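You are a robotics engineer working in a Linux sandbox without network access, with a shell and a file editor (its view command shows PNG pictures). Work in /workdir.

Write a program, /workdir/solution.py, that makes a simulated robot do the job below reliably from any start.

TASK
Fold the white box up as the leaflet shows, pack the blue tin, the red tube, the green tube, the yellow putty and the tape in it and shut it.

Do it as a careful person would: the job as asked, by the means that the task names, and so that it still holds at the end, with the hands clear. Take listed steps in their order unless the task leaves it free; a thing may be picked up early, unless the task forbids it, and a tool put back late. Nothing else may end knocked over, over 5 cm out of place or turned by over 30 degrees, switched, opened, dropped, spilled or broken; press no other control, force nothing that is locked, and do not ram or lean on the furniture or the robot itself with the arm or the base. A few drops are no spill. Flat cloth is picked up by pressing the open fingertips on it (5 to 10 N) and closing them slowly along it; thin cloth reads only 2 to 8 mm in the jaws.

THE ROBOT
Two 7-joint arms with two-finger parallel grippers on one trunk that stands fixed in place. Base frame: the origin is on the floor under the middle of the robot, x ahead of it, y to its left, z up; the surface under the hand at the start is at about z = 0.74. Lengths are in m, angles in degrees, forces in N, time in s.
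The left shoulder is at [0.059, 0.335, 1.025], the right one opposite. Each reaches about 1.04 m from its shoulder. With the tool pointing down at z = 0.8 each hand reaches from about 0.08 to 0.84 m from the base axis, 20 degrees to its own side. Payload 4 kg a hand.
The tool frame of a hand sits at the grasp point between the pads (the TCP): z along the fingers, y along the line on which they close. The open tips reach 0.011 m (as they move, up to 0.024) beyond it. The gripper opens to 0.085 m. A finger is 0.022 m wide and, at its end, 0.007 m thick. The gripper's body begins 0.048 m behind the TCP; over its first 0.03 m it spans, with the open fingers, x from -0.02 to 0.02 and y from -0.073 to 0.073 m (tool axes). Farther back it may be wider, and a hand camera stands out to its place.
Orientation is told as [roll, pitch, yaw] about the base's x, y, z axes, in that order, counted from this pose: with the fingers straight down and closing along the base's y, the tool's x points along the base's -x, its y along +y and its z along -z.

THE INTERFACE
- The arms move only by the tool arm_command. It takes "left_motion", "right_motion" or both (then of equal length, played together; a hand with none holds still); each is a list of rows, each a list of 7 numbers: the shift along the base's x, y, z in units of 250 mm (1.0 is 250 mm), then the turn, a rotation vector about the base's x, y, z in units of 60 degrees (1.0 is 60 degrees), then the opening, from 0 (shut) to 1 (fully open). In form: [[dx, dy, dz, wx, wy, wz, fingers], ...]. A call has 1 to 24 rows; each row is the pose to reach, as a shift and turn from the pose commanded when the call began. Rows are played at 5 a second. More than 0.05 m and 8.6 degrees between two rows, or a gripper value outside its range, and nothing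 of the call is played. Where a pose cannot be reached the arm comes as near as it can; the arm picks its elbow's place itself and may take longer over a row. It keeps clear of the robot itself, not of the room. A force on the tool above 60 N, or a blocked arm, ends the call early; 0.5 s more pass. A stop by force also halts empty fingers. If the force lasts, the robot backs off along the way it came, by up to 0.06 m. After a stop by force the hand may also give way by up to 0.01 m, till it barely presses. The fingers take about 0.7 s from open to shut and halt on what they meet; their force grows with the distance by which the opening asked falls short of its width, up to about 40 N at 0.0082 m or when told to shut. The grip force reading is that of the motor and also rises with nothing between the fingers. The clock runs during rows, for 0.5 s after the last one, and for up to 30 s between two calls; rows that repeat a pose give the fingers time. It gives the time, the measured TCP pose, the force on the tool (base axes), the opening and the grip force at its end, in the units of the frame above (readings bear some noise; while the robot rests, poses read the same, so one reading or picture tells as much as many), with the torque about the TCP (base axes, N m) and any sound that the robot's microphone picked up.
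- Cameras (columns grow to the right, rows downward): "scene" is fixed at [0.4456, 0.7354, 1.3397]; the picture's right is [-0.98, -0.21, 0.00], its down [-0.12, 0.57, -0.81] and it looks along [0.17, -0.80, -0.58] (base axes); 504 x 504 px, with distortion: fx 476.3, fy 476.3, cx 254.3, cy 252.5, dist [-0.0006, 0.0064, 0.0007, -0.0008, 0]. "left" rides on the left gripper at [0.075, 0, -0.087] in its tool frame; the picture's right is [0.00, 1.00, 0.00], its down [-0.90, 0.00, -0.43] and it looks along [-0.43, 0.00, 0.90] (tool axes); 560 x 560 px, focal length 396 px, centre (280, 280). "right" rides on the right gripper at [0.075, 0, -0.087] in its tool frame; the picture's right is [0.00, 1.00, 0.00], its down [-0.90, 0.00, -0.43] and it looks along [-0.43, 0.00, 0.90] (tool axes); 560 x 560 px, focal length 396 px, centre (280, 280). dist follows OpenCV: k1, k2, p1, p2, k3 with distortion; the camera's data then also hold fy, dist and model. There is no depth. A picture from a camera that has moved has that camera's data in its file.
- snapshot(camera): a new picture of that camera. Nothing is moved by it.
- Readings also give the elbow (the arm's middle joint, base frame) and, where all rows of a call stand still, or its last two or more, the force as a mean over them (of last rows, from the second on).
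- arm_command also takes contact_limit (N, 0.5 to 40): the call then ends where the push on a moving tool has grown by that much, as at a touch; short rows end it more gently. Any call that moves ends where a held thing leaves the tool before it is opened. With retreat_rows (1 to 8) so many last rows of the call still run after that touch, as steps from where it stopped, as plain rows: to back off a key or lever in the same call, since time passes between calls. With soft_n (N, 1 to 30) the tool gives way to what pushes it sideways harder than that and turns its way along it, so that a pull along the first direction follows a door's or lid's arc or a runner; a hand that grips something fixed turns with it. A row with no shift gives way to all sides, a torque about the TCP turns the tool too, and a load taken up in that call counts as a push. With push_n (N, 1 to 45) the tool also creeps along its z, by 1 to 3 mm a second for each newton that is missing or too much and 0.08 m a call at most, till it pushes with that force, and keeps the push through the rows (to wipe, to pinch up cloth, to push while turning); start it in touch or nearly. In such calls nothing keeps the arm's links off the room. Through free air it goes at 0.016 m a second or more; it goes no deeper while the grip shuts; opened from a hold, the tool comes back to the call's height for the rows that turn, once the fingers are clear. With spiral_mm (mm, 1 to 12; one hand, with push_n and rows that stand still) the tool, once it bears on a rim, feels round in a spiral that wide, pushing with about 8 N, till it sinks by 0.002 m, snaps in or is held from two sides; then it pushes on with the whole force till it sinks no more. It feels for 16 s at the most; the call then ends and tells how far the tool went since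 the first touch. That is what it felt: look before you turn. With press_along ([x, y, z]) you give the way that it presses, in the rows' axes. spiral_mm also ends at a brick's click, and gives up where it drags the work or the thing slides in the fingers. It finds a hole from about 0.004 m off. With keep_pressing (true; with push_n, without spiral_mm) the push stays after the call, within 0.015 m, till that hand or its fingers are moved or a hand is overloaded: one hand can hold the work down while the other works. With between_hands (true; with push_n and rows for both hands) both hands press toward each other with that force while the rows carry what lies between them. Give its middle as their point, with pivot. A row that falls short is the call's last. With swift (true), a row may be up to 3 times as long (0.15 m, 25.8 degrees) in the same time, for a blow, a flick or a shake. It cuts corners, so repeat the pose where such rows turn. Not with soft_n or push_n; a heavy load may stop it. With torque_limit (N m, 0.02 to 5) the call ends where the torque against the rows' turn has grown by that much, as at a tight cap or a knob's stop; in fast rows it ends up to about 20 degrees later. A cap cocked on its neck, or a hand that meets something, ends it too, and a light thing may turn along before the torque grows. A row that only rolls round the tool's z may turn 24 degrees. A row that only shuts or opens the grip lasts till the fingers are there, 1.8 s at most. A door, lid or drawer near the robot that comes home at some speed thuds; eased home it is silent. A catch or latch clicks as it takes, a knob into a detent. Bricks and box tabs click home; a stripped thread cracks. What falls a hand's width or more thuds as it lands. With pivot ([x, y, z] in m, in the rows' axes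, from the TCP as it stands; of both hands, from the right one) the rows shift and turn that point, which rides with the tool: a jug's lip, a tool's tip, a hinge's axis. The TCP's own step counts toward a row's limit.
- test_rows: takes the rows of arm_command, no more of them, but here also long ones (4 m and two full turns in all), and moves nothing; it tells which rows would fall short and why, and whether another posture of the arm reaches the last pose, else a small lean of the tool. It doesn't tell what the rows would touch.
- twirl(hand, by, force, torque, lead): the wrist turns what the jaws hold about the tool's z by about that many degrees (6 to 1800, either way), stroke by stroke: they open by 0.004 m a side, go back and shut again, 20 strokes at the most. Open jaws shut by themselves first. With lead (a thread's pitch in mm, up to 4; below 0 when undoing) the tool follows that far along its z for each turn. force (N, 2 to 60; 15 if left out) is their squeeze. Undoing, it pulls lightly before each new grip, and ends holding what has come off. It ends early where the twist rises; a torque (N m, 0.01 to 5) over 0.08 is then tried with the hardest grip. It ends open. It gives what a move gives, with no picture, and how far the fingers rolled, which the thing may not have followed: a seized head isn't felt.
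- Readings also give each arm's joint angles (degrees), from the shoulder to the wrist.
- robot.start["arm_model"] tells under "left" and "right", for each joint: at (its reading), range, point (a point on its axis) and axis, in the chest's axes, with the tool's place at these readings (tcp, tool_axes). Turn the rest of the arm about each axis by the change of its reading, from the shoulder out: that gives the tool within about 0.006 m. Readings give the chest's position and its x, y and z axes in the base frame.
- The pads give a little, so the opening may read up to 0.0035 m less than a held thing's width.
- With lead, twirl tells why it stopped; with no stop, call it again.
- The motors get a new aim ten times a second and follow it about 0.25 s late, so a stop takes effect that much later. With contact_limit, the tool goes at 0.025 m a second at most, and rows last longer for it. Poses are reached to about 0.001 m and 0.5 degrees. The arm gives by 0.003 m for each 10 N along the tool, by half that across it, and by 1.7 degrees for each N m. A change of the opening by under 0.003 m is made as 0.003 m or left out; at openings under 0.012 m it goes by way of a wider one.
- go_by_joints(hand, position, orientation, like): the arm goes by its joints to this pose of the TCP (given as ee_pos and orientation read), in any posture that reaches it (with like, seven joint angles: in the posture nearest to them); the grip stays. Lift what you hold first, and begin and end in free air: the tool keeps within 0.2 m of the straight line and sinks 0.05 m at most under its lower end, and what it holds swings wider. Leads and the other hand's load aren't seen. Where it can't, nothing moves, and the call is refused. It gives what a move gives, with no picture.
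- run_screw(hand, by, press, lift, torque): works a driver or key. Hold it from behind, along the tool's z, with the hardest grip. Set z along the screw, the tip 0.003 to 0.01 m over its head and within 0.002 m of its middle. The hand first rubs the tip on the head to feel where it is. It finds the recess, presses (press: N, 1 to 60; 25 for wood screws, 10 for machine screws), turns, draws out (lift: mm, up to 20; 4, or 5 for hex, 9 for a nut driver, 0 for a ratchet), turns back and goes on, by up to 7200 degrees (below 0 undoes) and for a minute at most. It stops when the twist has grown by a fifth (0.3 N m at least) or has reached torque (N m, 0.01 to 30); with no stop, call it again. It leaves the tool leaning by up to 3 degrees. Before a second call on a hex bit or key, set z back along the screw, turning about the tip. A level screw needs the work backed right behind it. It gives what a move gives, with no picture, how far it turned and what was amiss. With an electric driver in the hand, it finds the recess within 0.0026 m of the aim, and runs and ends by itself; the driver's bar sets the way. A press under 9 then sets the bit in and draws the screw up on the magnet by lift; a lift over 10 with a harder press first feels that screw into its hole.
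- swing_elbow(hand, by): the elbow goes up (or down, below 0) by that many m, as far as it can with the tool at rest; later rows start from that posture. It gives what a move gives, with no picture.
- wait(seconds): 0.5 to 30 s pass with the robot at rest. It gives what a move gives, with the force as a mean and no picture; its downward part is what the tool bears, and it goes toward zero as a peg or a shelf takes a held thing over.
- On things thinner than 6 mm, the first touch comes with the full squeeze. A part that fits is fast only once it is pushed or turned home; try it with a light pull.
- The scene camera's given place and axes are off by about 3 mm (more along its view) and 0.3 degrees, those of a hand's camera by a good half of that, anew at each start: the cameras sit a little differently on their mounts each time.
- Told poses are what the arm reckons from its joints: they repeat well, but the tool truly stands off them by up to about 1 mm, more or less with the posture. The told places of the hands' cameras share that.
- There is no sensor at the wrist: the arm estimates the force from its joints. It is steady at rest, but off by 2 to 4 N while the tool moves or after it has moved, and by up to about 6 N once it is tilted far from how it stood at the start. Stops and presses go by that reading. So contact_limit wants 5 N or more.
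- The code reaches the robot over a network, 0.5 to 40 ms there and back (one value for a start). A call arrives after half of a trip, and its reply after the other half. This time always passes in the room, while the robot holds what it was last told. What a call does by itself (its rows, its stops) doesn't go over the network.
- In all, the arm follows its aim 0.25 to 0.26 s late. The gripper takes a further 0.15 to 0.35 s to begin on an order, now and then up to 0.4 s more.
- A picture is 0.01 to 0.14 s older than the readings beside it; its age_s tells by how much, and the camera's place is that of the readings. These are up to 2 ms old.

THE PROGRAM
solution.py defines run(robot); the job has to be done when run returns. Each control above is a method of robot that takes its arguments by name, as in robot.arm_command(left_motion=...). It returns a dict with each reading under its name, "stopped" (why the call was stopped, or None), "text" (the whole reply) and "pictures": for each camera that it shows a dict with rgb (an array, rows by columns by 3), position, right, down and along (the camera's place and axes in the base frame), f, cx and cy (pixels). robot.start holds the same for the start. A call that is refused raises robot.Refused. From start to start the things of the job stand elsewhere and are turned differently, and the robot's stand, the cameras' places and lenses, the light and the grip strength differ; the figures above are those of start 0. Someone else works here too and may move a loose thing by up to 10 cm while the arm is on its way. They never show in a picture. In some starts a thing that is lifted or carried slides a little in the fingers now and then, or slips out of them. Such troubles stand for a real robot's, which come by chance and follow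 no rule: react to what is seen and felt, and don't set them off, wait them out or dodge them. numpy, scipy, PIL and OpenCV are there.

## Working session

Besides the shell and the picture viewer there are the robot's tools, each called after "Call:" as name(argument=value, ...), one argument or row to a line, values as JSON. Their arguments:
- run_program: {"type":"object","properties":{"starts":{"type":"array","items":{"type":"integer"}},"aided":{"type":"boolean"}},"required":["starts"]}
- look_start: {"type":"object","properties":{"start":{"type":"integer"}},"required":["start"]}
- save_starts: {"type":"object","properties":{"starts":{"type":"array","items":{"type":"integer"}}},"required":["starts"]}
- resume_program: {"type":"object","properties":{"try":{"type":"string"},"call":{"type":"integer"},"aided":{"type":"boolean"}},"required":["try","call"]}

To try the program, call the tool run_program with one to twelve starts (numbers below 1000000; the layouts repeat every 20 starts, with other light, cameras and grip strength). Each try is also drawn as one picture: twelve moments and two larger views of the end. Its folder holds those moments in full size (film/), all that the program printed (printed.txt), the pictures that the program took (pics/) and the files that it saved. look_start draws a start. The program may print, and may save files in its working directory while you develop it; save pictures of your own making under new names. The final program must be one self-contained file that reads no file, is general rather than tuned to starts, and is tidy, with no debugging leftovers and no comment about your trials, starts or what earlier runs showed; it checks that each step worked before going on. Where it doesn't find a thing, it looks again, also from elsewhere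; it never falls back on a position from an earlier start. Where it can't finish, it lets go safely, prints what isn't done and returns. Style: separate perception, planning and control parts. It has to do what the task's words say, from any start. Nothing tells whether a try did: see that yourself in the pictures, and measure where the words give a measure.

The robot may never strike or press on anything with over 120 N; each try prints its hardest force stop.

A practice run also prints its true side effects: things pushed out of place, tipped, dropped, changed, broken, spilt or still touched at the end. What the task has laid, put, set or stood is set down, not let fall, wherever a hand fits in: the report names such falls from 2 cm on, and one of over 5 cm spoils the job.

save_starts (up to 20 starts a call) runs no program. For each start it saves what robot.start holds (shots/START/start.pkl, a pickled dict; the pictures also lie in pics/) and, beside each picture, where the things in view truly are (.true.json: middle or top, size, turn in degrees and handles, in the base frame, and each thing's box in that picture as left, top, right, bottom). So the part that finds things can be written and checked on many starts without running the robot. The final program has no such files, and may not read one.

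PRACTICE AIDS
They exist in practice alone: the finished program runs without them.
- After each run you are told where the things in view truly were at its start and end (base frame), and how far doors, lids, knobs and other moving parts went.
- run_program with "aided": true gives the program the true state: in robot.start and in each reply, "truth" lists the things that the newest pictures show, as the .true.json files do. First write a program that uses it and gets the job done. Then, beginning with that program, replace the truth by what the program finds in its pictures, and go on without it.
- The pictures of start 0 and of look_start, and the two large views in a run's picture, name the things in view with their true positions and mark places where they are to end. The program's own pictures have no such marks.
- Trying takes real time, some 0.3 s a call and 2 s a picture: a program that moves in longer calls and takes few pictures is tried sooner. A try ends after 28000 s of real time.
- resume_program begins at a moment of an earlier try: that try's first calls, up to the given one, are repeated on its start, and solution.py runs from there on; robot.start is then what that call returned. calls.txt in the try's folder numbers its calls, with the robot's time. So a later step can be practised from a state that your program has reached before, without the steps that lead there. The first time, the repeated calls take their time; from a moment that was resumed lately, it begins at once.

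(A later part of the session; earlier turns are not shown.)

```bash
cd /workdir && cat src/30_planning.py
```

```text
# ======================================================================================
# Planning
# ======================================================================================

def fold_path(box, name, place, hand, depth, first, last, floor=1.5, end=None, scoop=False):
    """Poses in which the fingers push a panel round its crease, from one angle to another.

    place is a point (u, v) on the crease, and end the outermost panel that goes along.  The
    fingers' leading corner runs depth inside the free edge; while that edge is low they
    rise from the floor with it.  With scoop, the pad of the outer finger does the pushing.
    """
    panel = PANELS[name]
    rotation, _ = box.frame(panel.parent)
    hinge, outward, onward = box.point(*place, panel.parent), rotation @ [*panel.outward, 0.0], rotation @ UP
    plane = np.array([outward, onward])
    edge = max((box.outline(end or name) - hinge) @ plane.T, key=np.linalg.norm)
    length = np.linalg.norm(edge)
    points = finger_points(hand)
    if scoop:
        points = points[points @ hand.axes[:, 1] * (hand.axes[:, 1] @ outward) > 0]
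    tips = points[points @ hand.axes[:, 2] > -tip_setback(hand.opening) - 0.1]
    lying = onward[2] > 0.5
    corner = (tips[np.argmin(tips @ outward)] if lying else tips.mean(axis=0)) @ plane.T @ plane
    poses = []
    for angle in steps(first, last, 350 / length):
        cos, sin = heading(angle)
        along, ahead = outward * cos + onward * sin, onward * cos - outward * sin
        on_panel = (points - corner) @ along <= depth - 2
        lead = ((points - corner) @ ahead)[on_panel].max() + CARD / 2
        tip = hinge + along * (length - depth) - ahead * lead - corner
        risen = 0.7 * max(length * sin - edge[1], 0.0) if lying and floor > 0 and angle < 60 else 0.0
        low = floor + risen - tip[2] - points[:, 2].min()
        poses.append(hand.at(tip + hand.axes[:, 2] * max(low, 0.0) / hand.axes[2, 2]))
    return poses


def outside(box, name, pose):
    """The pose moved away from the panel, so that the fingers can sink past its edge."""
    panel = PANELS[name]
    rotation, _ = box.frame(panel.parent)
    away, margin = (-rotation @ UP, 16.0) if name.endswith('ear') else (rotation @ [*panel.outward, 0.0], 8.0)
    away = unit(away * [1, 1, 0])
    overlap = (box.outline(name) @ away).max() - ((finger_points(pose) + pose.tip) @ away).min()
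    return pose.shifted(away * max(overlap + margin, 0.0))


def tip_path(box, name, grip, hand, angles):
    """Poses in which a leaning finger lifts the near side's edge (at v = grip) round a flap's crease."""
    panel = PANELS[name]
    hinge = box.point(*panel.hinge)
    axis = np.cross(UP, box.way(*panel.outward))
    edge = box.point(130.0, grip)
    poses = []
    for angle in angles:
        tilt = turn(axis, angle)
        touch = hinge + tilt @ (edge - hinge)
        inward = hand.axes[:, 0] * -np.sign(hand.axes[:, 0] @ box.way(1, 0))
        poses.append(hand.at(touch - inward * 11.0 + hand.axes[:, 2] * 6.8 / inward[2]))
    return poses


def pad_at(pose, side, point):
    """The pose moved so that the pad's tip of the finger on that side is at the point."""
    across = pose.axes[:, 1] * np.sign(pose.axes[:, 1] @ side)
    return pose.at(point - across * pose.opening / 2 + pose.axes[:, 2] * tip_setback(pose.opening))


def inner_wall_point(box, front, bend, depth, u=0.0):
    """A point on the inner wall's outer face, with the front wall up and the rest bent over."""
    top = np.interp(bend, (20, 45, 95, 155, 180), (2, 10, 18, 20, 50))
    box = box.folded({'front wall': front, 'wall top': top, 'inner wall': bend - top})
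    return box.point(u, -178 + depth, 'inner wall') - box.frame('inner wall')[0] @ UP * CARD / 2


def roll_path(box, stations, depth):
    """The outer finger rolls the front wall's top over.  Stations: front, bend, lean, opening."""
    return [pad_at(box.pose(0, 0, 0, 180, (0, lean), opening), box.way(0, -1),
                   inner_wall_point(box, front, bend, depth))
            for front, bend, lean, opening in between(stations)]


def behind_front(box, front):
    """The open hand astride the front wall's bent top, with its outer fingertip against the wall."""
    box = box.folded({'front wall': front})
    spot = box.point(-42, -112, 'front wall') - box.frame('front wall')[0] @ UP * CARD / 2
    return pad_at(box.pose(0, 0, 0, 180, (-8, -38), 80), box.way(0, -1), spot)


def tuck_path(box, stations, depth):
    """The outer finger backs the upright front wall while the other one presses the inner wall down.

    Stations: the inner wall's bend, and the hand's lean along u and v.
    """
    wall = box.folded({'front wall': 90}).point(-42, -112, 'front wall') - box.way(0, CARD / 2)
    poses = []
    for bend, *lean in between(stations):
        pose = box.pose(0, 0, 0, 180, lean)
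        point = inner_wall_point(box, 90, bend, depth, -42)
        inward = pose.axes[:, 1] * np.sign(pose.axes[:, 1] @ box.way(0, 1))
        poses.append(pad_at(pose.opened((point - wall) @ box.way(0, 1) / (inward @ box.way(0, 1))), inward, point))
    return poses


def against(box, name, u, v, hand):
    """The hand's pose with its fingers against the panel's outer face, their tips over (u, v)."""
    rotation, _ = box.frame(name)
    along, inward = rotation @ [*PANELS[name].outward, 0.0], rotation @ UP
    spot = box.point(u, v, name)
    points = finger_points(hand)
    on_panel = points @ along <= ((box.outline(name) - spot) @ along).max()
    return hand.at(spot - inward * ((points[on_panel] @ inward).max() + CARD / 2))


def behind_lid(box, back, lid, reach, lean):
    """The shut fingers against the lid's outer face, so far from its hinge."""
    hand = box.pose(0, 0, 0, -180, (0, lean))
    return against(box.folded({'back wall': back, 'lid': lid}), 'lid', 0, 124.3 + reach, hand)


def astride_hinge(box, lid, opening=62.0):
    """The open hand with one pad behind the back wall and the other fingertip on the lid."""
    slope = heading(90 - lid)
    drop = 13.0
    reach = np.sqrt(opening ** 2 - (drop * slope[0]) ** 2) - drop * slope[1]
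    lean = np.degrees(np.arctan2(drop + reach * slope[1], reach * slope[0]))
    behind = box.folded({'back wall': 90}).point(0, 124.3 - drop + CARD / 2, 'back wall') + box.way(0, CARD / 2)
    return pad_at(box.pose(0, 0, 0, -180, (0, lean), opening), box.way(0, 1), behind)


def on_flap(box, lid, flap, reach):
    """The shut fingers with their leading edge on the flap's outer face."""
    box = box.folded({'back wall': 90, 'lid': lid, 'flap': flap})
    hand = box.pose(0, 0, 0, 270, (0, -22))
    leading = hand.axes[:, 0] * np.sign(hand.axes[:, 0] @ box.way(0, 1)) * 11.0
    return hand.at(box.point(0, 266.6 + reach, 'flap') - box.frame('flap')[0] @ UP * CARD / 2 - leading)


def between(stations, size=8.0):
    """The rows of a table with rows put in between, so that no value jumps by more than size."""
    rows = [np.array(stations[0], float)]
    for station in stations[1:]:
        count = int(np.ceil(np.abs(station - rows[-1]).max() / size))
        rows += list(np.linspace(rows[-1], station, count + 1)[1:])
    return rows


def steps(first, last, size=8.0):
    return np.linspace(first, last, int(np.ceil(abs(last - first) / size)) + 1)


# ---- reach

def stretch(hand, pose):
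    """The distance from the shoulder to the wrist."""
    return np.linalg.norm(pose.tip - pose.axes[:, 2] * WRIST_BACK - [59, 335 * SIDE[hand], 285])


def wrist_turn(hand, pose):
    """The last joint's angle, roughly, while the elbow is up."""
    return 177 - pose.yaw * SIDE[hand] + np.degrees(np.arctan2(pose.y * SIDE[hand] - 335, pose.x - 59))


def lean_under(box):
    """The lean of a hand that reaches under the overhanging edge, with its wrist clear of the trunk."""
    return min(np.degrees(np.arcsin((box.point(148, 0)[0] - 105) / WRIST_BACK)), 20.0), 0.0


def in_reach(hand, pose):
    return 270 < stretch(hand, pose) < 712 and -125 < wrist_turn(hand, pose) < 170 and pose.yaw * SIDE[hand] < 275


def reaching(hand, pose, reach=700):
    """The pose, leaning toward the shoulder as far as it must to be in reach."""
    toward = unit([59 - pose.x, 335 * SIDE[hand] - pose.y]) * 2
    for _ in range(25):
        if stretch(hand, pose) > reach:
            pose = pose._replace(lean_x=pose.lean_x + toward[0], lean_y=pose.lean_y + toward[1])
    return pose


# ---- looking

class Station(NamedTuple):
    """A place from which the left hand's camera sees much of the table; the right hand's is opposite."""
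    x: float
    y: float
    z: float
    yaw: float
    lean: float

    def pose(self, hand):
        return Pose(self.x, self.y * SIDE[hand], self.z, self.yaw * SIDE[hand], self.lean, 0, FULL_OPENING)


STATIONS = [Station(470, 260, 330, 0, -12), Station(440, 260, 300, 180, 0), Station(470, 430, 330, 22, -12),
            Station(440, 430, 300, 180, 0), Station(540, 160, 300, 0, -20), Station(440, 160, 300, 180, 0)]


def viewpoints(box, turned):
    """For each hand, a pose over its half of the box; turned round, the cameras' errors show."""
    v = box.local(np.vstack([box.outline(name) for name in PANELS]))[:, 1]
    middle = Box(*box.point(0, (v.min() + v.max()) / 2)[:2], 180 + np.clip(wrapped(box.yaw - 180), -50, 50))
    yaw, way = (0, -1) if turned else (180, 1)
    poses = {'left': middle.pose(0, -95, 0, yaw, (4 * way, 0), FULL_OPENING),
             'right': middle.pose(-25 * way, 95, 0, -yaw, (0, 0), FULL_OPENING)}
    return {hand: pose._replace(yaw=pose.yaw + SIDE[hand] * max(wrist_turn(hand, pose) - 168, 0))
            for hand, pose in poses.items()}


def viewpoints_round(hand, x, y):
    """Three poses over a place, from which the camera sees it from all sides."""
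    first = wrist_turn(hand, Pose(x, y, 0)) - 160
    return [Pose(x, y, 0, min(first + spin, 270) * SIDE[hand], opening=FULL_OPENING) for spin in (240, 120, 0)]


# ---- sliding the blank

CORNERS = {'left': (-89, -146), 'right': (-80.5, 278)}
DRAG_SPOTS = {'left': (-10, -100), 'right': (-10, 225)}


def on_the_way(box, goal, share):
    return Box(box.x + share * (goal.x - box.x), box.y + share * (goal.y - box.y),
               box.yaw + share * wrapped(goal.yaw - box.yaw), box.folds)


def plan_slide(box, goal):
    """The next stage on the blank's way, and for each hand the height of what it bears on and its path.

    A hand pushes in a corner of the far edge if its end of the blank is to come nearer.  Else it
    drags that end by friction, and then the blank lags behind the finger.
    """
    shifts = {hand: goal.point(*spot) - box.point(*spot) for hand, spot in DRAG_SPOTS.items()}
    inward, along = on_the_way(box, goal, 0.5).frame()[0].T[:2]
    dragging = [hand for hand, shift in shifts.items() if shift @ inward < 0.4 * abs(shift @ along) - 3]
    stage = on_the_way(box, goal, min([1.0] + [100 / np.linalg.norm(shifts[hand]) for hand in dragging]))
    plan = {}
    for hand in HANDS:
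        u, v = DRAG_SPOTS[hand] if hand in dragging else CORNERS[hand]
        shift = stage.point(u, v) - box.point(u, v)
        slip = 0.4 * shift + 6 * unit(shift) if hand in dragging else box.way(5, 0)
        first = -slip / 2 if hand in dragging else -slip
        path = [on_the_way(box, stage, share).pose(u, v, 0, AWAY[hand]).shifted(first + share * slip)
                for share in np.linspace(0, 1, 7)]
        lean = max((reaching(hand, pose)[4:6] for pose in path), key=np.linalg.norm)
        plan[hand] = CARD if hand in dragging else 0.0, [Pose(*pose[:4], *lean) for pose in path]
    return stage, plan


# ---- picking and placing

UNKNOWN_HEIGHT = 26.0
GAPS = (12, 8, 5, 3)
SLOTS = {'blue tin': (18, -33.5), 'red tube': (22, 18.5), 'green tube': (22, 56.5), 'yellow putty': (-49, 40), 'tape': (-47, -20)}


def wrist_yaw(hand, yaw):
    """The yaw, less the whole turns that the wrist cannot make."""
    return 130 * SIDE[hand] + wrapped(yaw - 130 * SIDE[hand])


def widened(pose, gap):
    return pose.opened(min(pose.opening + 2 * gap, FULL_OPENING))


class Grip(NamedTuple):
    """How a hand holds a thing that lies flat: its turn against the thing, and its lean in the thing's frame."""
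    hand: str
    turn: float
    lean: tuple = (0, 0)

    def pose(self, thing):
        width = thing.spans[self.turn % 180 == 0]
        lean = turn(UP, thing.yaw)[:2, :2] @ self.lean
        pose = Pose(*thing.handle[:2], 0, wrist_yaw(self.hand, thing.yaw + self.turn), *lean, width)
        return pose.raised(thing.z + 4 - finger_points(pose.opened(width - 3))[:, 2].min())


class Carry(NamedTuple):
    """A way to take a thing to its goal: the hand's poses at both, and the room between each open jaw and the thing."""
    thing: Thing
    goal: Thing
    hand: str
    start: Pose
    end: Pose
    gap: float

    def load(self, pose):
        """The thing's points while the hand is at the pose."""
        return (self.thing.body() - self.start.tip) @ self.start.axes @ pose.axes.T + pose.tip


class Relief:
    """A map of how high all that is on the table stands."""

    def __init__(self, ground, box, things):
        rims = [RIMS[name][:, 0] @ box.frame(name)[0].T + box.frame(name)[1] for name in PANELS]
        points = np.vstack(rims + [thing.body(-2) for thing in things])
        columns, rows = np.clip(points[:, :2] - MAP_ORIGIN + 0.5, 0, MAP_SIZE - 1).astype(int).T
        heights = ground * np.float32(UNKNOWN_HEIGHT)
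        np.maximum.at(heights, (rows, columns), points[:, 2])
        self.heights = {margin: cv2.dilate(heights, np.ones((2 * margin + 1,) * 2)) for margin in (3, 10, 20)}

    def headroom(self, points, margin):
        """How far the points are above all that lies within the margin round them."""
        return np.min(points[:, 2] - sample(self.heights[margin], points[:, :2] - MAP_ORIGIN))

    def admits(self, pose):
        """Whether a hand can come down to the pose."""
        return self.headroom(jaw_points(pose), 3) > 0 and self.headroom(hand_points(pose), 10) > 8

    def gap(self, pose):
        """The widest gap on either side of a thing with which the jaws can come down round it, or 0."""
        return next((gap for gap in GAPS if self.admits(widened(pose, gap))), 0)

    def room(self, z):
        """A map of the distance from all that stands higher than z."""
        return distances(self.heights[3] > z) + 3


def grips(thing, turns, leaning, relief):
    """For each hand and turn, the most upright grip that reaches the thing, if the jaws have room, and their gap."""
    leans = list(product((0, 9, -9, 18, -18, 28, -28), (0, 7, -7))) if leaning else [(0, 0)]
    ways_round = [thing._replace(yaw=yaw) for yaw in (0, 30, -30, 60, -60, 90)] if thing.name == 'tape' else [thing]
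    for start, hand, spin in product(ways_round, HANDS, turns):
        options = (Grip(hand, spin, tuple(turn(UP, spin)[:2, :2] @ lean)) for lean in leans)
        grip = next((grip for grip in options if in_reach(hand, grip.pose(start).shifted(UP * 30))), None)
        gap = grip and relief.gap(grip.pose(start))
        if gap:
            yield start, grip, gap


def plan_carry(thing, goals, turns, leaning, relief, suits=lambda hand, pose: True):
    """A way to the first of the goals that can be reached with the hand in a pose that suits, or None."""
    def effort(option):
        start, grip, gap = option
        side = SIDE[grip.hand]
        return np.hypot(*grip.lean) // 4, gap < 8, -side * thing.y, abs(grip.pose(start).yaw - 160 * side)

    for (start, grip, gap), goal in product(sorted(grips(thing, turns, leaning, relief), key=effort), goals):
        end = grip.pose(goal)
        if in_reach(grip.hand, end.shifted(UP * 60)) and suits(grip.hand, end):
            return Carry(start, goal, grip.hand, grip.pose(start), end, gap)
    return None


def plan_righting(thing, goals, relief):
    """A way to take a tilted thing by its level axis, and to set it down so leaning that it tips flat, or None."""
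    normal = thing.axes[:, 2]
    index = np.argmin(np.abs(thing.axes[2, :2]))
    level = np.cross(UP, normal) if thing.name == 'tape' else thing.axes[:, index]
    yaw, width = np.degrees(np.arctan2(level[0], -level[1])), thing.spans[index]
    depths = (7, 3) if thing.name == 'tape' or 'tube' in thing.name else (7, 3, -4)
    options = []
    for offset, depth, hand, spin in product((0, 4, -4, 8, -8), depths, nearer_first(thing), (0, 180)):
        z = max(thing.handle[2] - depth, 5) - tip_setback(width)
        start = Pose(*thing.handle[:2] + heading(yaw) * offset, z, wrist_yaw(hand, yaw + spin), opening=width)
        if in_reach(hand, start.shifted(UP * 30)) and relief.gap(start):
            options.append((hand, start, relief.gap(start)))
    for (hand, start, gap), lean, goal in product(sorted(options, key=lambda option: option[2] < 5), (0, 21, 42), goals):
        end = Pose(goal.x, goal.y, 0, AWAY[hand], -lean, 0, width)
        if abs(normal @ start.axes @ end.axes[2]) > 0.6 and in_reach(hand, end.shifted(UP * 60)):
            carry = Carry(thing, goal, hand, start, end, gap)
            end = end.raised(-np.vstack([carry.load(end), jaw_points(end)])[:, 2].min())
            if relief.admits(end.shifted(UP * 2)):
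                return carry._replace(end=end)
    return None


def nearer_first(thing):
    return HANDS if thing.y > 0 else HANDS[::-1]


def refined(carry, thing):
    """The plan fitted to where the thing is seen now, or None if that is elsewhere."""
    spin = wrapped(thing.yaw - carry.thing.yaw, thing.kind.period)
    if thing.distance(carry.thing) > 4 or abs(spin) > 6 or abs(thing.z - carry.thing.z) > 4 or not thing.flat:
        return None
    thing = thing._replace(yaw=carry.thing.yaw + spin)
    start = carry.start.shifted(thing.handle - carry.thing.handle)._replace(yaw=carry.start.yaw + spin)
    return carry._replace(thing=thing, start=start)


def plan_packing(thing, relief, box):
    """A way to the thing's place in the box, or None.  The tubes' caps point away from the robot."""
    x, y, _ = box.point(*SLOTS[thing.name])
    goals = [Thing(thing.name, x, y, box.yaw - spin, CARD) for spin in ((180,) if 'tube' in thing.name else (180, 0))]
    turns = (90, 270) if thing.name == 'blue tin' else (0, 180)
    return plan_carry(thing, goals, turns, False, relief, lambda hand, pose: 75 < pose.yaw * SIDE[hand] < 195)


def carry_path(carry, relief, box):
    """Poses that take the thing low over the table, round behind the raised lid, over the box's walls and down near its goal."""
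    start, end = carry.start, carry.end
    corners = [start.tip, end.tip]
    first, last = box.local(start.tip)[1], box.local(end.tip)[1]
    if box.folds['back wall'] > 10 and min(first, last) < 130 < max(first, last):
        corners[1:1] = [box.point(-163 if 'tube' in carry.thing.name else -150, max(v, 60)) for v in (first, last)]
    places = np.array(between([corner[:2] for corner in corners], 20))

    def points(pose):
        return np.vstack([carry.load(pose), jaw_points(pose), hand_points(pose)])

    poses = [reaching(carry.hand, Pose(*place, end.z + 30, *rest, start.opening), 712).raised(end.z)
             for place, rest in zip(places, np.linspace(start[3:6], end[3:6], len(places)))]
    rises = [max(9 - relief.headroom(points(pose), 20), 30) for pose in poses]
    rises[0] = max(rises[0], start.z - end.z + 10)
    return ([pose.shifted(UP * max(rises[max(k - 1, 0):k + 2])) for k, pose in enumerate(poses)]
            + [end.shifted(UP * max(6 - relief.headroom(points(end), 3), 28))])


def plan_rake(thing, relief):
    """A hand, and its poses at both ends of a stroke that draws the thing to where the jaws have room, or None.

    The poses are at the height of the thing's top.
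    """
    body = thing.body(-3)
    room = relief.room(body[:, 2].min() + 10)
    top = body[np.linalg.norm(body[:, :2] - thing.handle[:2], axis=1) < 13, 2].max()

    def promise(stroke):
        x, y = heading(stroke[0]) * stroke[1]
        spaces = sample(room, np.vstack([body[:, :2] + np.multiply([x, y], share) for share in (0.5, 1)]) - MAP_ORIGIN)
        moved = Thing(thing.name, thing.x + x, thing.y + y, thing.yaw, body[:, 2].min())
        gaps = [gap for *_, gap in grips(moved, (0, 180), False, relief)] if spaces.min() > 3 else []
        return 5 * min(max(gaps, default=0), 8) + np.minimum(spaces, 25).mean() - stroke[1] / 10

    for angle, length in sorted(product(range(0, 360, 15), (20, 35, 50)), key=promise, reverse=True):
        for offset, hand, spin in product((0, 4, -4, 8), nearer_first(thing), (0, 180)):
            start = reaching(hand, Pose(*thing.handle[:2] + heading(angle) * offset, top, wrist_yaw(hand, angle + spin)))
            path = [start.shifted([*heading(angle) * way, 0]) for way in steps(0, length, 10)]
            if all(in_reach(hand, pose) and relief.admits(pose.shifted(UP * 6)) for pose in path):
                return hand, start, path[-1]
    return None


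def work_zone(box, flat, tray):
    """A map of the table that the box and the fingers will pass over."""
    way = [cv2.convexHull(np.vstack(on_the_way(box, flat, share).footprint()).astype(np.float32))[:, 0]
           for share in np.linspace(0, 1, 12)]
    scoops = [np.array([stand.point(u, v)[:2] for u, v in _strip(0, end, 25)]) for stand, end in ((flat, -235), (tray, 365))]
    folding = flat.footprint() + tray.footprint(['base', 'lid', 'far wing', 'flap']) + scoops
    return (grown(mapped(way), 8) | grown(mapped(folding), 32)).astype(np.uint8)


def parking_places(thing, relief, zone, edge):
    """Free places for the thing within easy reach, the nearest first."""
    radius = np.hypot(thing.kind.length, thing.kind.width) / 2
    spots = np.array([(x, y) for x in np.arange(edge + 70, 780, 12) for y in np.arange(-560, 561, 12)])
    free = (sample(relief.room(10), spots - MAP_ORIGIN) > radius + 16) & (np.hypot(spots[:, 0] - 59, abs(spots[:, 1]) - 335) < 670)
    spots = sorted(spots[free], key=lambda spot: np.hypot(spot[0] - thing.x, spot[1] - thing.y))
    yaw = 0.0 if thing.name == 'tape' else thing.yaw - np.clip(wrapped(thing.yaw, thing.kind.period), -120, 120)
    places = (Thing(thing.name, x, y, yaw) for x, y in spots)
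    return list(islice((place for place in places if not lies_in(place, zone, 10)), 150))


def lies_in(thing, zone, margin=0.0):
    return sample(zone, thing.body(margin)[:, :2] - MAP_ORIGIN).any()


def lies_in_box(thing, box):
    u, v, z = box.local(thing.body(-8)).T
    return np.abs(u).max() < 81 and np.abs(v).max() < 76 and z.max() < 52


def clear_of_lid(thing, box):
    """Whether the thing lies in the box, out of the way of the lid, its wings and its flap."""
    u, v, z = box.local(thing.body()).T
    return np.abs(u).max() < 76 and -63.5 < v.min() and v.max() < 78 and z.max() < 45
```

```bash
cd /workdir && cat src/40_control.py; sed -n 1,300p src/50_job.py
```

```text
# ======================================================================================
# Control
# ======================================================================================

FAST, STEADY, SLOW = 40.0, 12.0, 5.0
ARM_STIFFNESS = 2.7


class Trouble(Exception):
    """A step did not work."""


class Arms:
    """Moves the hands.  With mirror set, left and right are swapped for all callers."""

    def __init__(self, robot):
        self.robot = robot
        self.reply = robot.start
        self.flip = np.ones(3)
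        self.heard = ''
        self.carrying = None
        self.aim = {hand: self.measured(hand) for hand in HANDS}

    def mirror(self):
        self.flip = self.flip * [1, -1, 1]
        self.aim = {hand: Pose(p.x, -p.y, p.z, -p.yaw, p.lean_x, -p.lean_y, p.opening)
                    for hand, p in zip(HANDS, (self.aim['right'], self.aim['left']))}

    def real(self, hand):
        return hand if self.flip[1] > 0 else HANDS[1 - HANDS.index(hand)]

    def _call(self, control, **arguments):
        try:
            self.reply = getattr(self.robot, control)(**arguments)
        except self.robot.Refused as refusal:
            raise Trouble(f'the robot refused a move ({refusal})') from refusal
        self.heard += self.reply['text']

    def _reading(self, hand, name):
        return np.array(self.reply[f'{self.real(hand)}_{name}'])

    def force(self, hand):
        return self._reading(hand, 'contact_force') * self.flip

    def width(self, hand):
        return float(self._reading(hand, 'width')) * 1000

    def measured(self, hand):
        spin = Rotation.from_euler('xyz', self._reading(hand, 'orientation'), degrees=True).as_matrix()
        spin = spin * np.outer(self.flip, self.flip)
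        back = spin[:, 2]
        lean = back[:2] / max(np.hypot(*back[:2]), 1e-9) * np.degrees(np.arccos(min(back[2], 1.0)))
        level = Rotation.from_rotvec([lean[1], -lean[0], 0.0], degrees=True).as_matrix() @ spin
        middle = 125 if hand == 'left' else -125
        yaw = middle + wrapped(np.degrees(np.arctan2(level[1, 0], level[0, 0])) - middle)
        tip = self._reading(hand, 'ee_pos') * self.flip * 1000 - UP * TABLE_Z - back * TIP_REACH
        return Pose(*tip, yaw, *lean, min(self.width(hand), FULL_OPENING))

    def _row(self, hand, pose):
        start = self.aim[hand]
        shift = pose.tip - start.tip - (pose.axes - start.axes)[:, 2] * TIP_REACH
        spin = Rotation.from_matrix(pose.axes @ start.axes.T).as_rotvec(degrees=True)
        return [float(value) for value in (*shift * self.flip / 250, *spin * self.flip * self.flip[1] / 60,
                                           np.clip(pose.opening / FULL_OPENING, 0, 1))]

    def _rows(self, paths, speed):
        """Cuts the hands' paths into rows that are played together."""
        rows, now = [], dict(self.aim)
        for k in range(max(map(len, paths.values()))):
            goal = {hand: path[min(k, len(path) - 1)] for hand, path in paths.items()}
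            steps = {hand: np.subtract(goal[hand], now[hand]) for hand in goal}
            count = max(max(np.linalg.norm(s[:3]) / speed, np.linalg.norm(s[3:6]) / min(8.0, speed / 2), 1)
                        for s in steps.values())
            count = int(np.ceil(count - 1e-6))
            rows += [{hand: Pose(*(now[hand] + steps[hand] * i / count)) for hand in goal}
                     for i in range(1, count + 1)]
            now.update(goal)
        return rows

    def move(self, speed=FAST, **paths):
        """Takes the named hands through their poses, at so many mm a row."""
        paths = {hand: [path] if isinstance(path, Pose) else path for hand, path in paths.items()}
        rows = self._rows(paths, speed)
        while rows:
            count = int(np.ceil(len(rows) / np.ceil(len(rows) / 24)))
            resting = dict(self.aim)
            halted = self._play(rows[:count])
            if halted is None:
                rows = rows[count:]
            else:
                rest = [resting | row for row in rows[halted:]]
                rows = self._rows({hand: [row[hand] for row in rest] for hand in HANDS}, speed)

    def feel(self, hand, pose, limit):
        """Moves a hand gently to the pose, or as far as it can before it pushes with that force."""
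        self._play(self._rows({hand: [pose]}, SLOW), contact_limit=limit)
        return np.linalg.norm(self.aim[hand].tip - pose.tip)

    def _play(self, rows, **options):
        """One call.  Gives the row to go on from if card merely slid off the fingers."""
        motions = {self.real(hand) + '_motion': [self._row(hand, row[hand]) for row in rows]
                   for hand in rows[0]}
        self._call('arm_command', **motions, **options)
        self.aim.update(rows[-1])
        why = self.reply['stopped']
        if why or 'out of reach' in self.reply['text']:
            for hand in HANDS if why else rows[0]:
                self.aim[hand] = self.measured(hand).opened(self.aim[hand].opening)
            row = re.search(r'row (\d+).*held thing left', why or '')
            if row and not self.carrying:
                return min(int(row.group(1)), len(rows)) - 1
            if row or not (why and options):
                raise Trouble(why or 'a pose is out of reach')
        return None

    def jaws(self, hand, opening):
        self.move(**{hand: [self.aim[hand].opened(opening)] * 3})

    def raise_elbow(self, hand):
        self._call('swing_elbow', hand=self.real(hand), by=0.15)

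    def untwist(self, hand, pose):
        """Takes a hand through free air to the pose, with its arm in the posture that all the work needs."""
        spin = pose.axes @ np.diag([-1.0, 1.0, -1.0]) * np.outer(self.flip, self.flip)
        position = (pose.tip - pose.axes[:, 2] * TIP_REACH + UP * TABLE_Z) * self.flip / 1000
        self._call('go_by_joints', hand=self.real(hand), position=position.tolist(),
                   orientation=Rotation.from_matrix(spin).as_euler('xyz', degrees=True).tolist(),
                   like=[0, 10, -12, 92, 3, 74, float(wrist_turn(hand, pose))])
        self.aim[hand] = pose.opened(self.aim[hand].opening)

    def wait(self, seconds):
        self._call('wait', seconds=seconds)

    def press(self, hand, pose, force, surface=CARD):
        """Sets the fingertips on the surface under the pose and pushes with about that force."""
        touch = pose.raised(surface - finger_points(pose)[:, 2].min())
        self.move(STEADY, **{hand: touch.shifted(UP * 4)})
        free = self.force(hand)[2]
        self.move(3.0, **{hand: touch.shifted(-UP * force / ARM_STIFFNESS)})
        missing = force - (self.force(hand)[2] - free)
        if abs(missing) > 0.25 * force:
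            self.move(3.0, **{hand: self.aim[hand].shifted(-UP * np.clip(missing / ARM_STIFFNESS, -5, 5))})


class Eyes:
    """Takes pictures with the hand cameras, whose colours and mounts it gets to know."""

    def __init__(self, arms):
        self.arms = arms
        self.table = {}
        self.edge = 0.0
        self.mounts = {camera: np.zeros(6) for camera in HANDS}

    def view(self, hand):
        camera = self.arms.real(hand)
        picture = self.arms.robot.snapshot(camera=camera)['pictures'][camera]
        if camera not in self.table:
            self.table[camera] = table_colour(picture)
        return View(picture, self.arms.flip, self.table[camera], camera, self.edge).remounted(self.mounts[camera])

    def views(self):
        self.arms.wait(0.5)
        return [self.view(hand) for hand in HANDS]


# ======================================================================================
# The job.  It is written for a lid that lies to the robot's right; else it is mirrored.
# ======================================================================================

OVER, OVER_LID, LOOKING = 75.0, 170.0, 260.0
HOLD_FORCE = 24.0


class Bench:
    """What is known of the table, the ways to find it out, and the small moves over it."""

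    def __init__(self, robot):
        self.arms = Arms(robot)
        self.eyes = Eyes(self.arms)
        self.box = None
        self.edge = None
        self.ground = None
        self.things = {}

    @property
    def flat_stand(self):
        return Box(self.edge + 92, 15, 180)

    @property
    def tray_stand(self):
        return Box(max(self.edge + 108, 378), 85, 180)

    def lift(self, z=OVER, hands=HANDS):
        aim = self.arms.aim
        low = [hand for hand in hands if aim[hand].z < z - 1]
        if any(aim[hand].z < OVER for hand in low):
            self.arms.move(STEADY, **{hand: reaching(hand, aim[hand].raised(min(z, max(aim[hand].z, OVER))), 712) for hand in low})
        if low and z > OVER:
            self.arms.move(**{hand: reaching(hand, aim[hand].raised(z)) for hand in low})

    def hover(self, z=OVER, **poses):
        """Up to height z, then across to over the poses.  The elbows are kept up, clear of the joints' ends."""
        self.lift(min(z, OVER_LID), list(poses))
        self.arms.move(**{hand: reaching(hand, pose.raised(z)) for hand, pose in poses.items()})
        for hand in poses:
            self.arms.raise_elbow(hand)

    def lean_over_edge(self, hand, pose, z):
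        """Leans a hand toward the robot in stages, with the elbow kept up and so away from the trunk."""
        for share in (0.3, 0.7, 1.0):
            self.hover(z, **{hand: pose._replace(lean_x=pose.lean_x * share)})

    def hold(self, hand, u, v, lean):
        pose = self.box.pose(u, v, 0, AWAY[hand], lean)
        self.hover(**{hand: pose})
        self.arms.press(hand, pose, HOLD_FORCE)

    def regroup(self, station):
        """Takes both arms, whatever their posture, to a station."""
        for hand in HANDS:
            self.arms.untwist(hand, station.pose(hand))

    def views_from(self, station):
        self.hover(station.z, **{hand: station.pose(hand) for hand in HANDS})
        return self.eyes.views()

    def views_of_box(self, folds=None, turned=False):
        self.hover(LOOKING, **viewpoints(self.box.folded(folds or {}), turned))
        return self.eyes.views()

    def survey(self):
        """Finds the table's edge, the blank, the things and the free ground, and the cameras' errors."""
        self.regroup(STATIONS[0])
        views = []
        for count, station in enumerate(STATIONS, 1):
            views += self.views_from(station)
            if count < 2:
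                continue
            self.box, _, share = fit_box(views, rough_box(views, Box(500, 0, 0), range(0, 360, 5)))
            if share > 0.4 and table_edge(views[2::4] + views[3::4]) and all(find_thing(views, name) for name in THINGS):
                break
        else:
            raise Trouble('the blank, the edge of the table or one of the things is not to be seen')
        if abs(wrapped(self.box.yaw)) < 90:
            self.arms.mirror()
            self.box = Box(self.box.x, -self.box.y, 180 - self.box.yaw)
            views = [view.mirrored() for view in views]
        views += self.views_of_box(turned=True)
        self.regroup(STATIONS[1])
        views += self.views_of_box()
        self.box, self.eyes.mounts, _ = fit_box(views, self.box, HANDS)
        views = [view.remounted(self.eyes.mounts[view.camera]) for view in views]
        self.edge = self.eyes.edge = table_edge([view for view in views if view.axes[1, 0] < 0])
        self.things = {name: find_thing(views, name) or self.search(name) for name in THINGS}
        self.ground = taken_ground(views, self.box, self.things.values())

    def look(self, folds=None):
        """Finds the box anew, with as much of the new folds as it shows, and any loose thing in sight."""
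        for station in STATIONS:
            views = self.views_of_box(folds)
            box = find_box(views, self.box, folds or {})
            if box:
                self.box = box
                for name, thing in self.things.items():
                    self.things[name] = thing.flat and find_thing(views, name, thing.z) or thing
                return
            self.box = rough_box(views + self.views_from(station), self.box, range(90, 270, 5))
        raise Trouble('the box is not to be seen')

    def look_after_knock(self, folds=None):
        """As look, but the open lid may have been pressed lower."""
        back = self.box.folds['back wall']
        if 8 < back < 40:
            self.box, folds = self.box.folded({'back wall': 8}), {'back wall': 32} | (folds or {})
        self.look(folds)

    def make_way(self, hand):
        """Takes the other hand to its own side."""
        aside = Pose(self.edge + 110, -470 * SIDE[hand], OVER_LID, -AWAY[hand], opening=FULL_OPENING)
        if self.arms.aim[OTHER[hand]] != aside:
            self.hover(OVER_LID, **{OTHER[hand]: aside})

    def views_round(self, x, y):
        hand = 'left' if y > 0 else 'right'
        self.make_way(hand)
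        views = []
        for pose in viewpoints_round(hand, x, y):
            self.hover(OVER_LID, **{hand: pose})
            views.append(self.eyes.view(hand))
        return views

    def search(self, name):
        """Looks for a thing round the box, then all over the table."""
        views = []
        for station in [None] + STATIONS:
            views += self.views_from(station) if station else self.views_of_box()
            thing = find_thing(views[-2:], name) or find_fallen(views, name, self.box)
            if thing:
                return thing
        raise Trouble(f'the {name} is not to be seen')

    def examine(self, name):
        """Looks at a thing from three sides to learn how it lies; if it is not there, searches for it."""
        for _ in range(3):
            last = self.things[name]
            views = self.views_round(*last.handle[:2])
            thing = find_fallen(views, name, self.box) or find_thing(views, name)
            self.things[name] = thing or self.search(name)
            if thing and thing.distance(last) < 45:
                return

    def let_go(self):
        """Sets down what a hand holds, and takes the hands off the work."""
        arms, hand = self.arms, self.arms.carrying
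        arms.carrying = None
        if hand and arms.width(hand) > arms.aim[hand].opening + 5:
            arms.feel(hand, arms.aim[hand].raised(4), 8)
        arms.move(SLOW, **{hand: [pose.opened(min(arms.width(hand) + 12, FULL_OPENING))] * 3 for hand, pose in arms.aim.items()})
        for hand in HANDS:
            with suppress(Trouble):
                self.lift(LOOKING, [hand])

    def start_afresh(self, folds=None):
        self.let_go()
        self.regroup(STATIONS[1])
        self.look_after_knock(folds)


class Carrying(Bench):
    """Picking and placing."""

    def __init__(self, robot):
        super().__init__(robot)
        self.not_set_down = set()

    @property
    def zone(self):
        return work_zone(self.box, self.flat_stand, self.tray_stand)

    def relief_round(self, name):
        return Relief(self.ground, self.box, [thing for thing in self.things.values() if thing.name != name])

    def parking_plan(self, name):
        thing, relief = self.things[name], self.relief_round(name)
        places = parking_places(thing, relief, self.zone, self.edge)
        turns = (0, 90, 180, 270) if name == 'yellow putty' else (0, 180)
        return plan_carry(thing, places, turns, True, relief) if thing.flat else plan_righting(thing, places, relief)

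    def packing_plan(self, name):
        return plan_packing(self.things[name], self.relief_round(name), self.box) if self.things[name].flat else None

    def look_closely(self, hand, pose, name):
        """Finds a thing from over the pose; if glare or a wall hides part of it, from other sides."""
        self.arms.move(**{hand: [reaching(hand, pose.raised(100).opened(FULL_OPENING))] * 2})
        thing = find_thing([self.eyes.view(hand)], name, self.things[name].z)
        if thing:
            self.things[name] = thing
        else:
            self.examine(name)

    def approach(self, name, planner):
        """Gives a plan that holds for the thing as it is seen from close by, or None."""
        for _ in range(5):
            carry = planner(name)
            if not carry:
                return None
            hand, pose = carry.hand, carry.start.opened(FULL_OPENING)
            self.make_way(hand)
            self.hover(OVER_LID, **{hand: pose})
            if not carry.thing.flat:
                return carry
            self.look_closely(hand, pose, name)
            carry = refined(carry, self.things[name])
            if carry:
                self.make_way(hand)
                return carry
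        raise Trouble(f'the {name} does not stay where it was seen')

    def pick(self, carry):
        arms, hand = self.arms, carry.hand
        pose, width = widened(carry.start, carry.gap), carry.start.opening
        backs = ((arms.aim[hand].z - pose.z) / -pose.axes[2, 2], 60, 28)
        above = [reaching(hand, pose.shifted(-pose.axes[:, 2] * back), 712) for back in backs]
        arms.move(**{hand: above})
        if arms.feel(hand, pose, 10) > 4:
            raise Trouble(f'the fingers did not get past the {carry.thing.name}')
        arms.jaws(hand, width - 12)
        if abs(arms.width(hand) - width) > 6:
            raise Trouble(f'the {carry.thing.name} is not in the jaws')
        arms.carrying = hand
        self.not_set_down.add(carry.thing.name)

    def set_down(self, carry):
        arms, hand, name = self.arms, carry.hand, carry.thing.name
        width, squeeze = arms.width(hand), arms.aim[hand].opening
        path = [pose.opened(squeeze) for pose in carry_path(carry, self.relief_round(name), self.box)]
        arms.move(STEADY, **{hand: path[0]})
        arms.move(25.0, **{hand: path})
        if arms.width(hand) < width - 5:
            raise Trouble(f'the {name} slipped out')
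        short = arms.feel(hand, carry.end.shifted(-UP * 0.5).opened(squeeze), 8)
        arms.carrying = None
        arms.jaws(hand, min(arms.width(hand) + 6, FULL_OPENING))
        self.not_set_down.discard(name)
        self.things[name] = carry.goal._replace(z=carry.goal.z + (short if short > 9 else 0.0))
        self.lift(OVER, [hand])

    def carry(self, name, planner):
        """Tries to take a thing where the planner wants it, and sees where it is then.  False if it cannot be taken."""
        carry = self.approach(name, planner)
        if not carry:
            return False
        hand = carry.hand
        try:
            self.pick(carry)
            self.set_down(carry)
        except Trouble:
            taken = bool(self.arms.carrying)
            self.things[name] = Thing(name, *self.arms.aim[hand][:2], 0.0)
            self.start_afresh()
            self.examine(name)
            return taken or self.things[name].distance(carry.thing) > 10
        self.look_closely(hand, Pose(*carry.end[:4]), name)
        return True

    def rake(self, name):
        """Draws a thing that the jaws cannot take into the open, with the shut fingers bearing on it.  False if it cannot."""
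        arms, thing = self.arms, self.things[name]
        plan = plan_rake(thing, self.relief_round(name))
        if not plan:
            return False
        hand, start, end = plan
        self.make_way(hand)
        self.hover(OVER_LID, **{hand: start})
        arms.move(**{hand: start.shifted(UP * 15)})
        arms.feel(hand, start.raised(max(start.z - 15, 8)), 6)
        arms.move(SLOW, **{hand: [pose.raised(arms.aim[hand].z - 2) for pose in (start, end, end)]})
        self.things[name] = Thing(name, end.x, end.y, 0.0)
        self.look_after_knock()
        self.examine(name)
        return True

    def clear_zone(self):
        """Moves the things out of the way that lie where the box is to be folded."""
        for _ in range(4 * len(THINGS)):
            zone = self.zone
            names = [name for name, thing in self.things.items() if lies_in(thing, zone)]
            if not any(self.carry(name, self.parking_plan) for name in names):
                return


class Folding(Carrying):
    """The folds."""

    def slide_to_edge(self):
        """Slides the blank until its near side overhangs the table's edge."""
        stand = self.flat_stand
        for _ in range(9):
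            self.clear_zone()
            box = self.box
            goal = Box(stand.x, np.clip(box.y, stand.y - 8, stand.y + 8), stand.yaw)
            if abs(box.y - stand.y) < 22 and all(abs(box.point(0, v)[0] - goal.x) < 7 for v in (-100, 200)):
                return
            stage, plan = plan_slide(box, goal)
            self.hover(**{hand: path[0] for hand, (_, path) in plan.items()})
```

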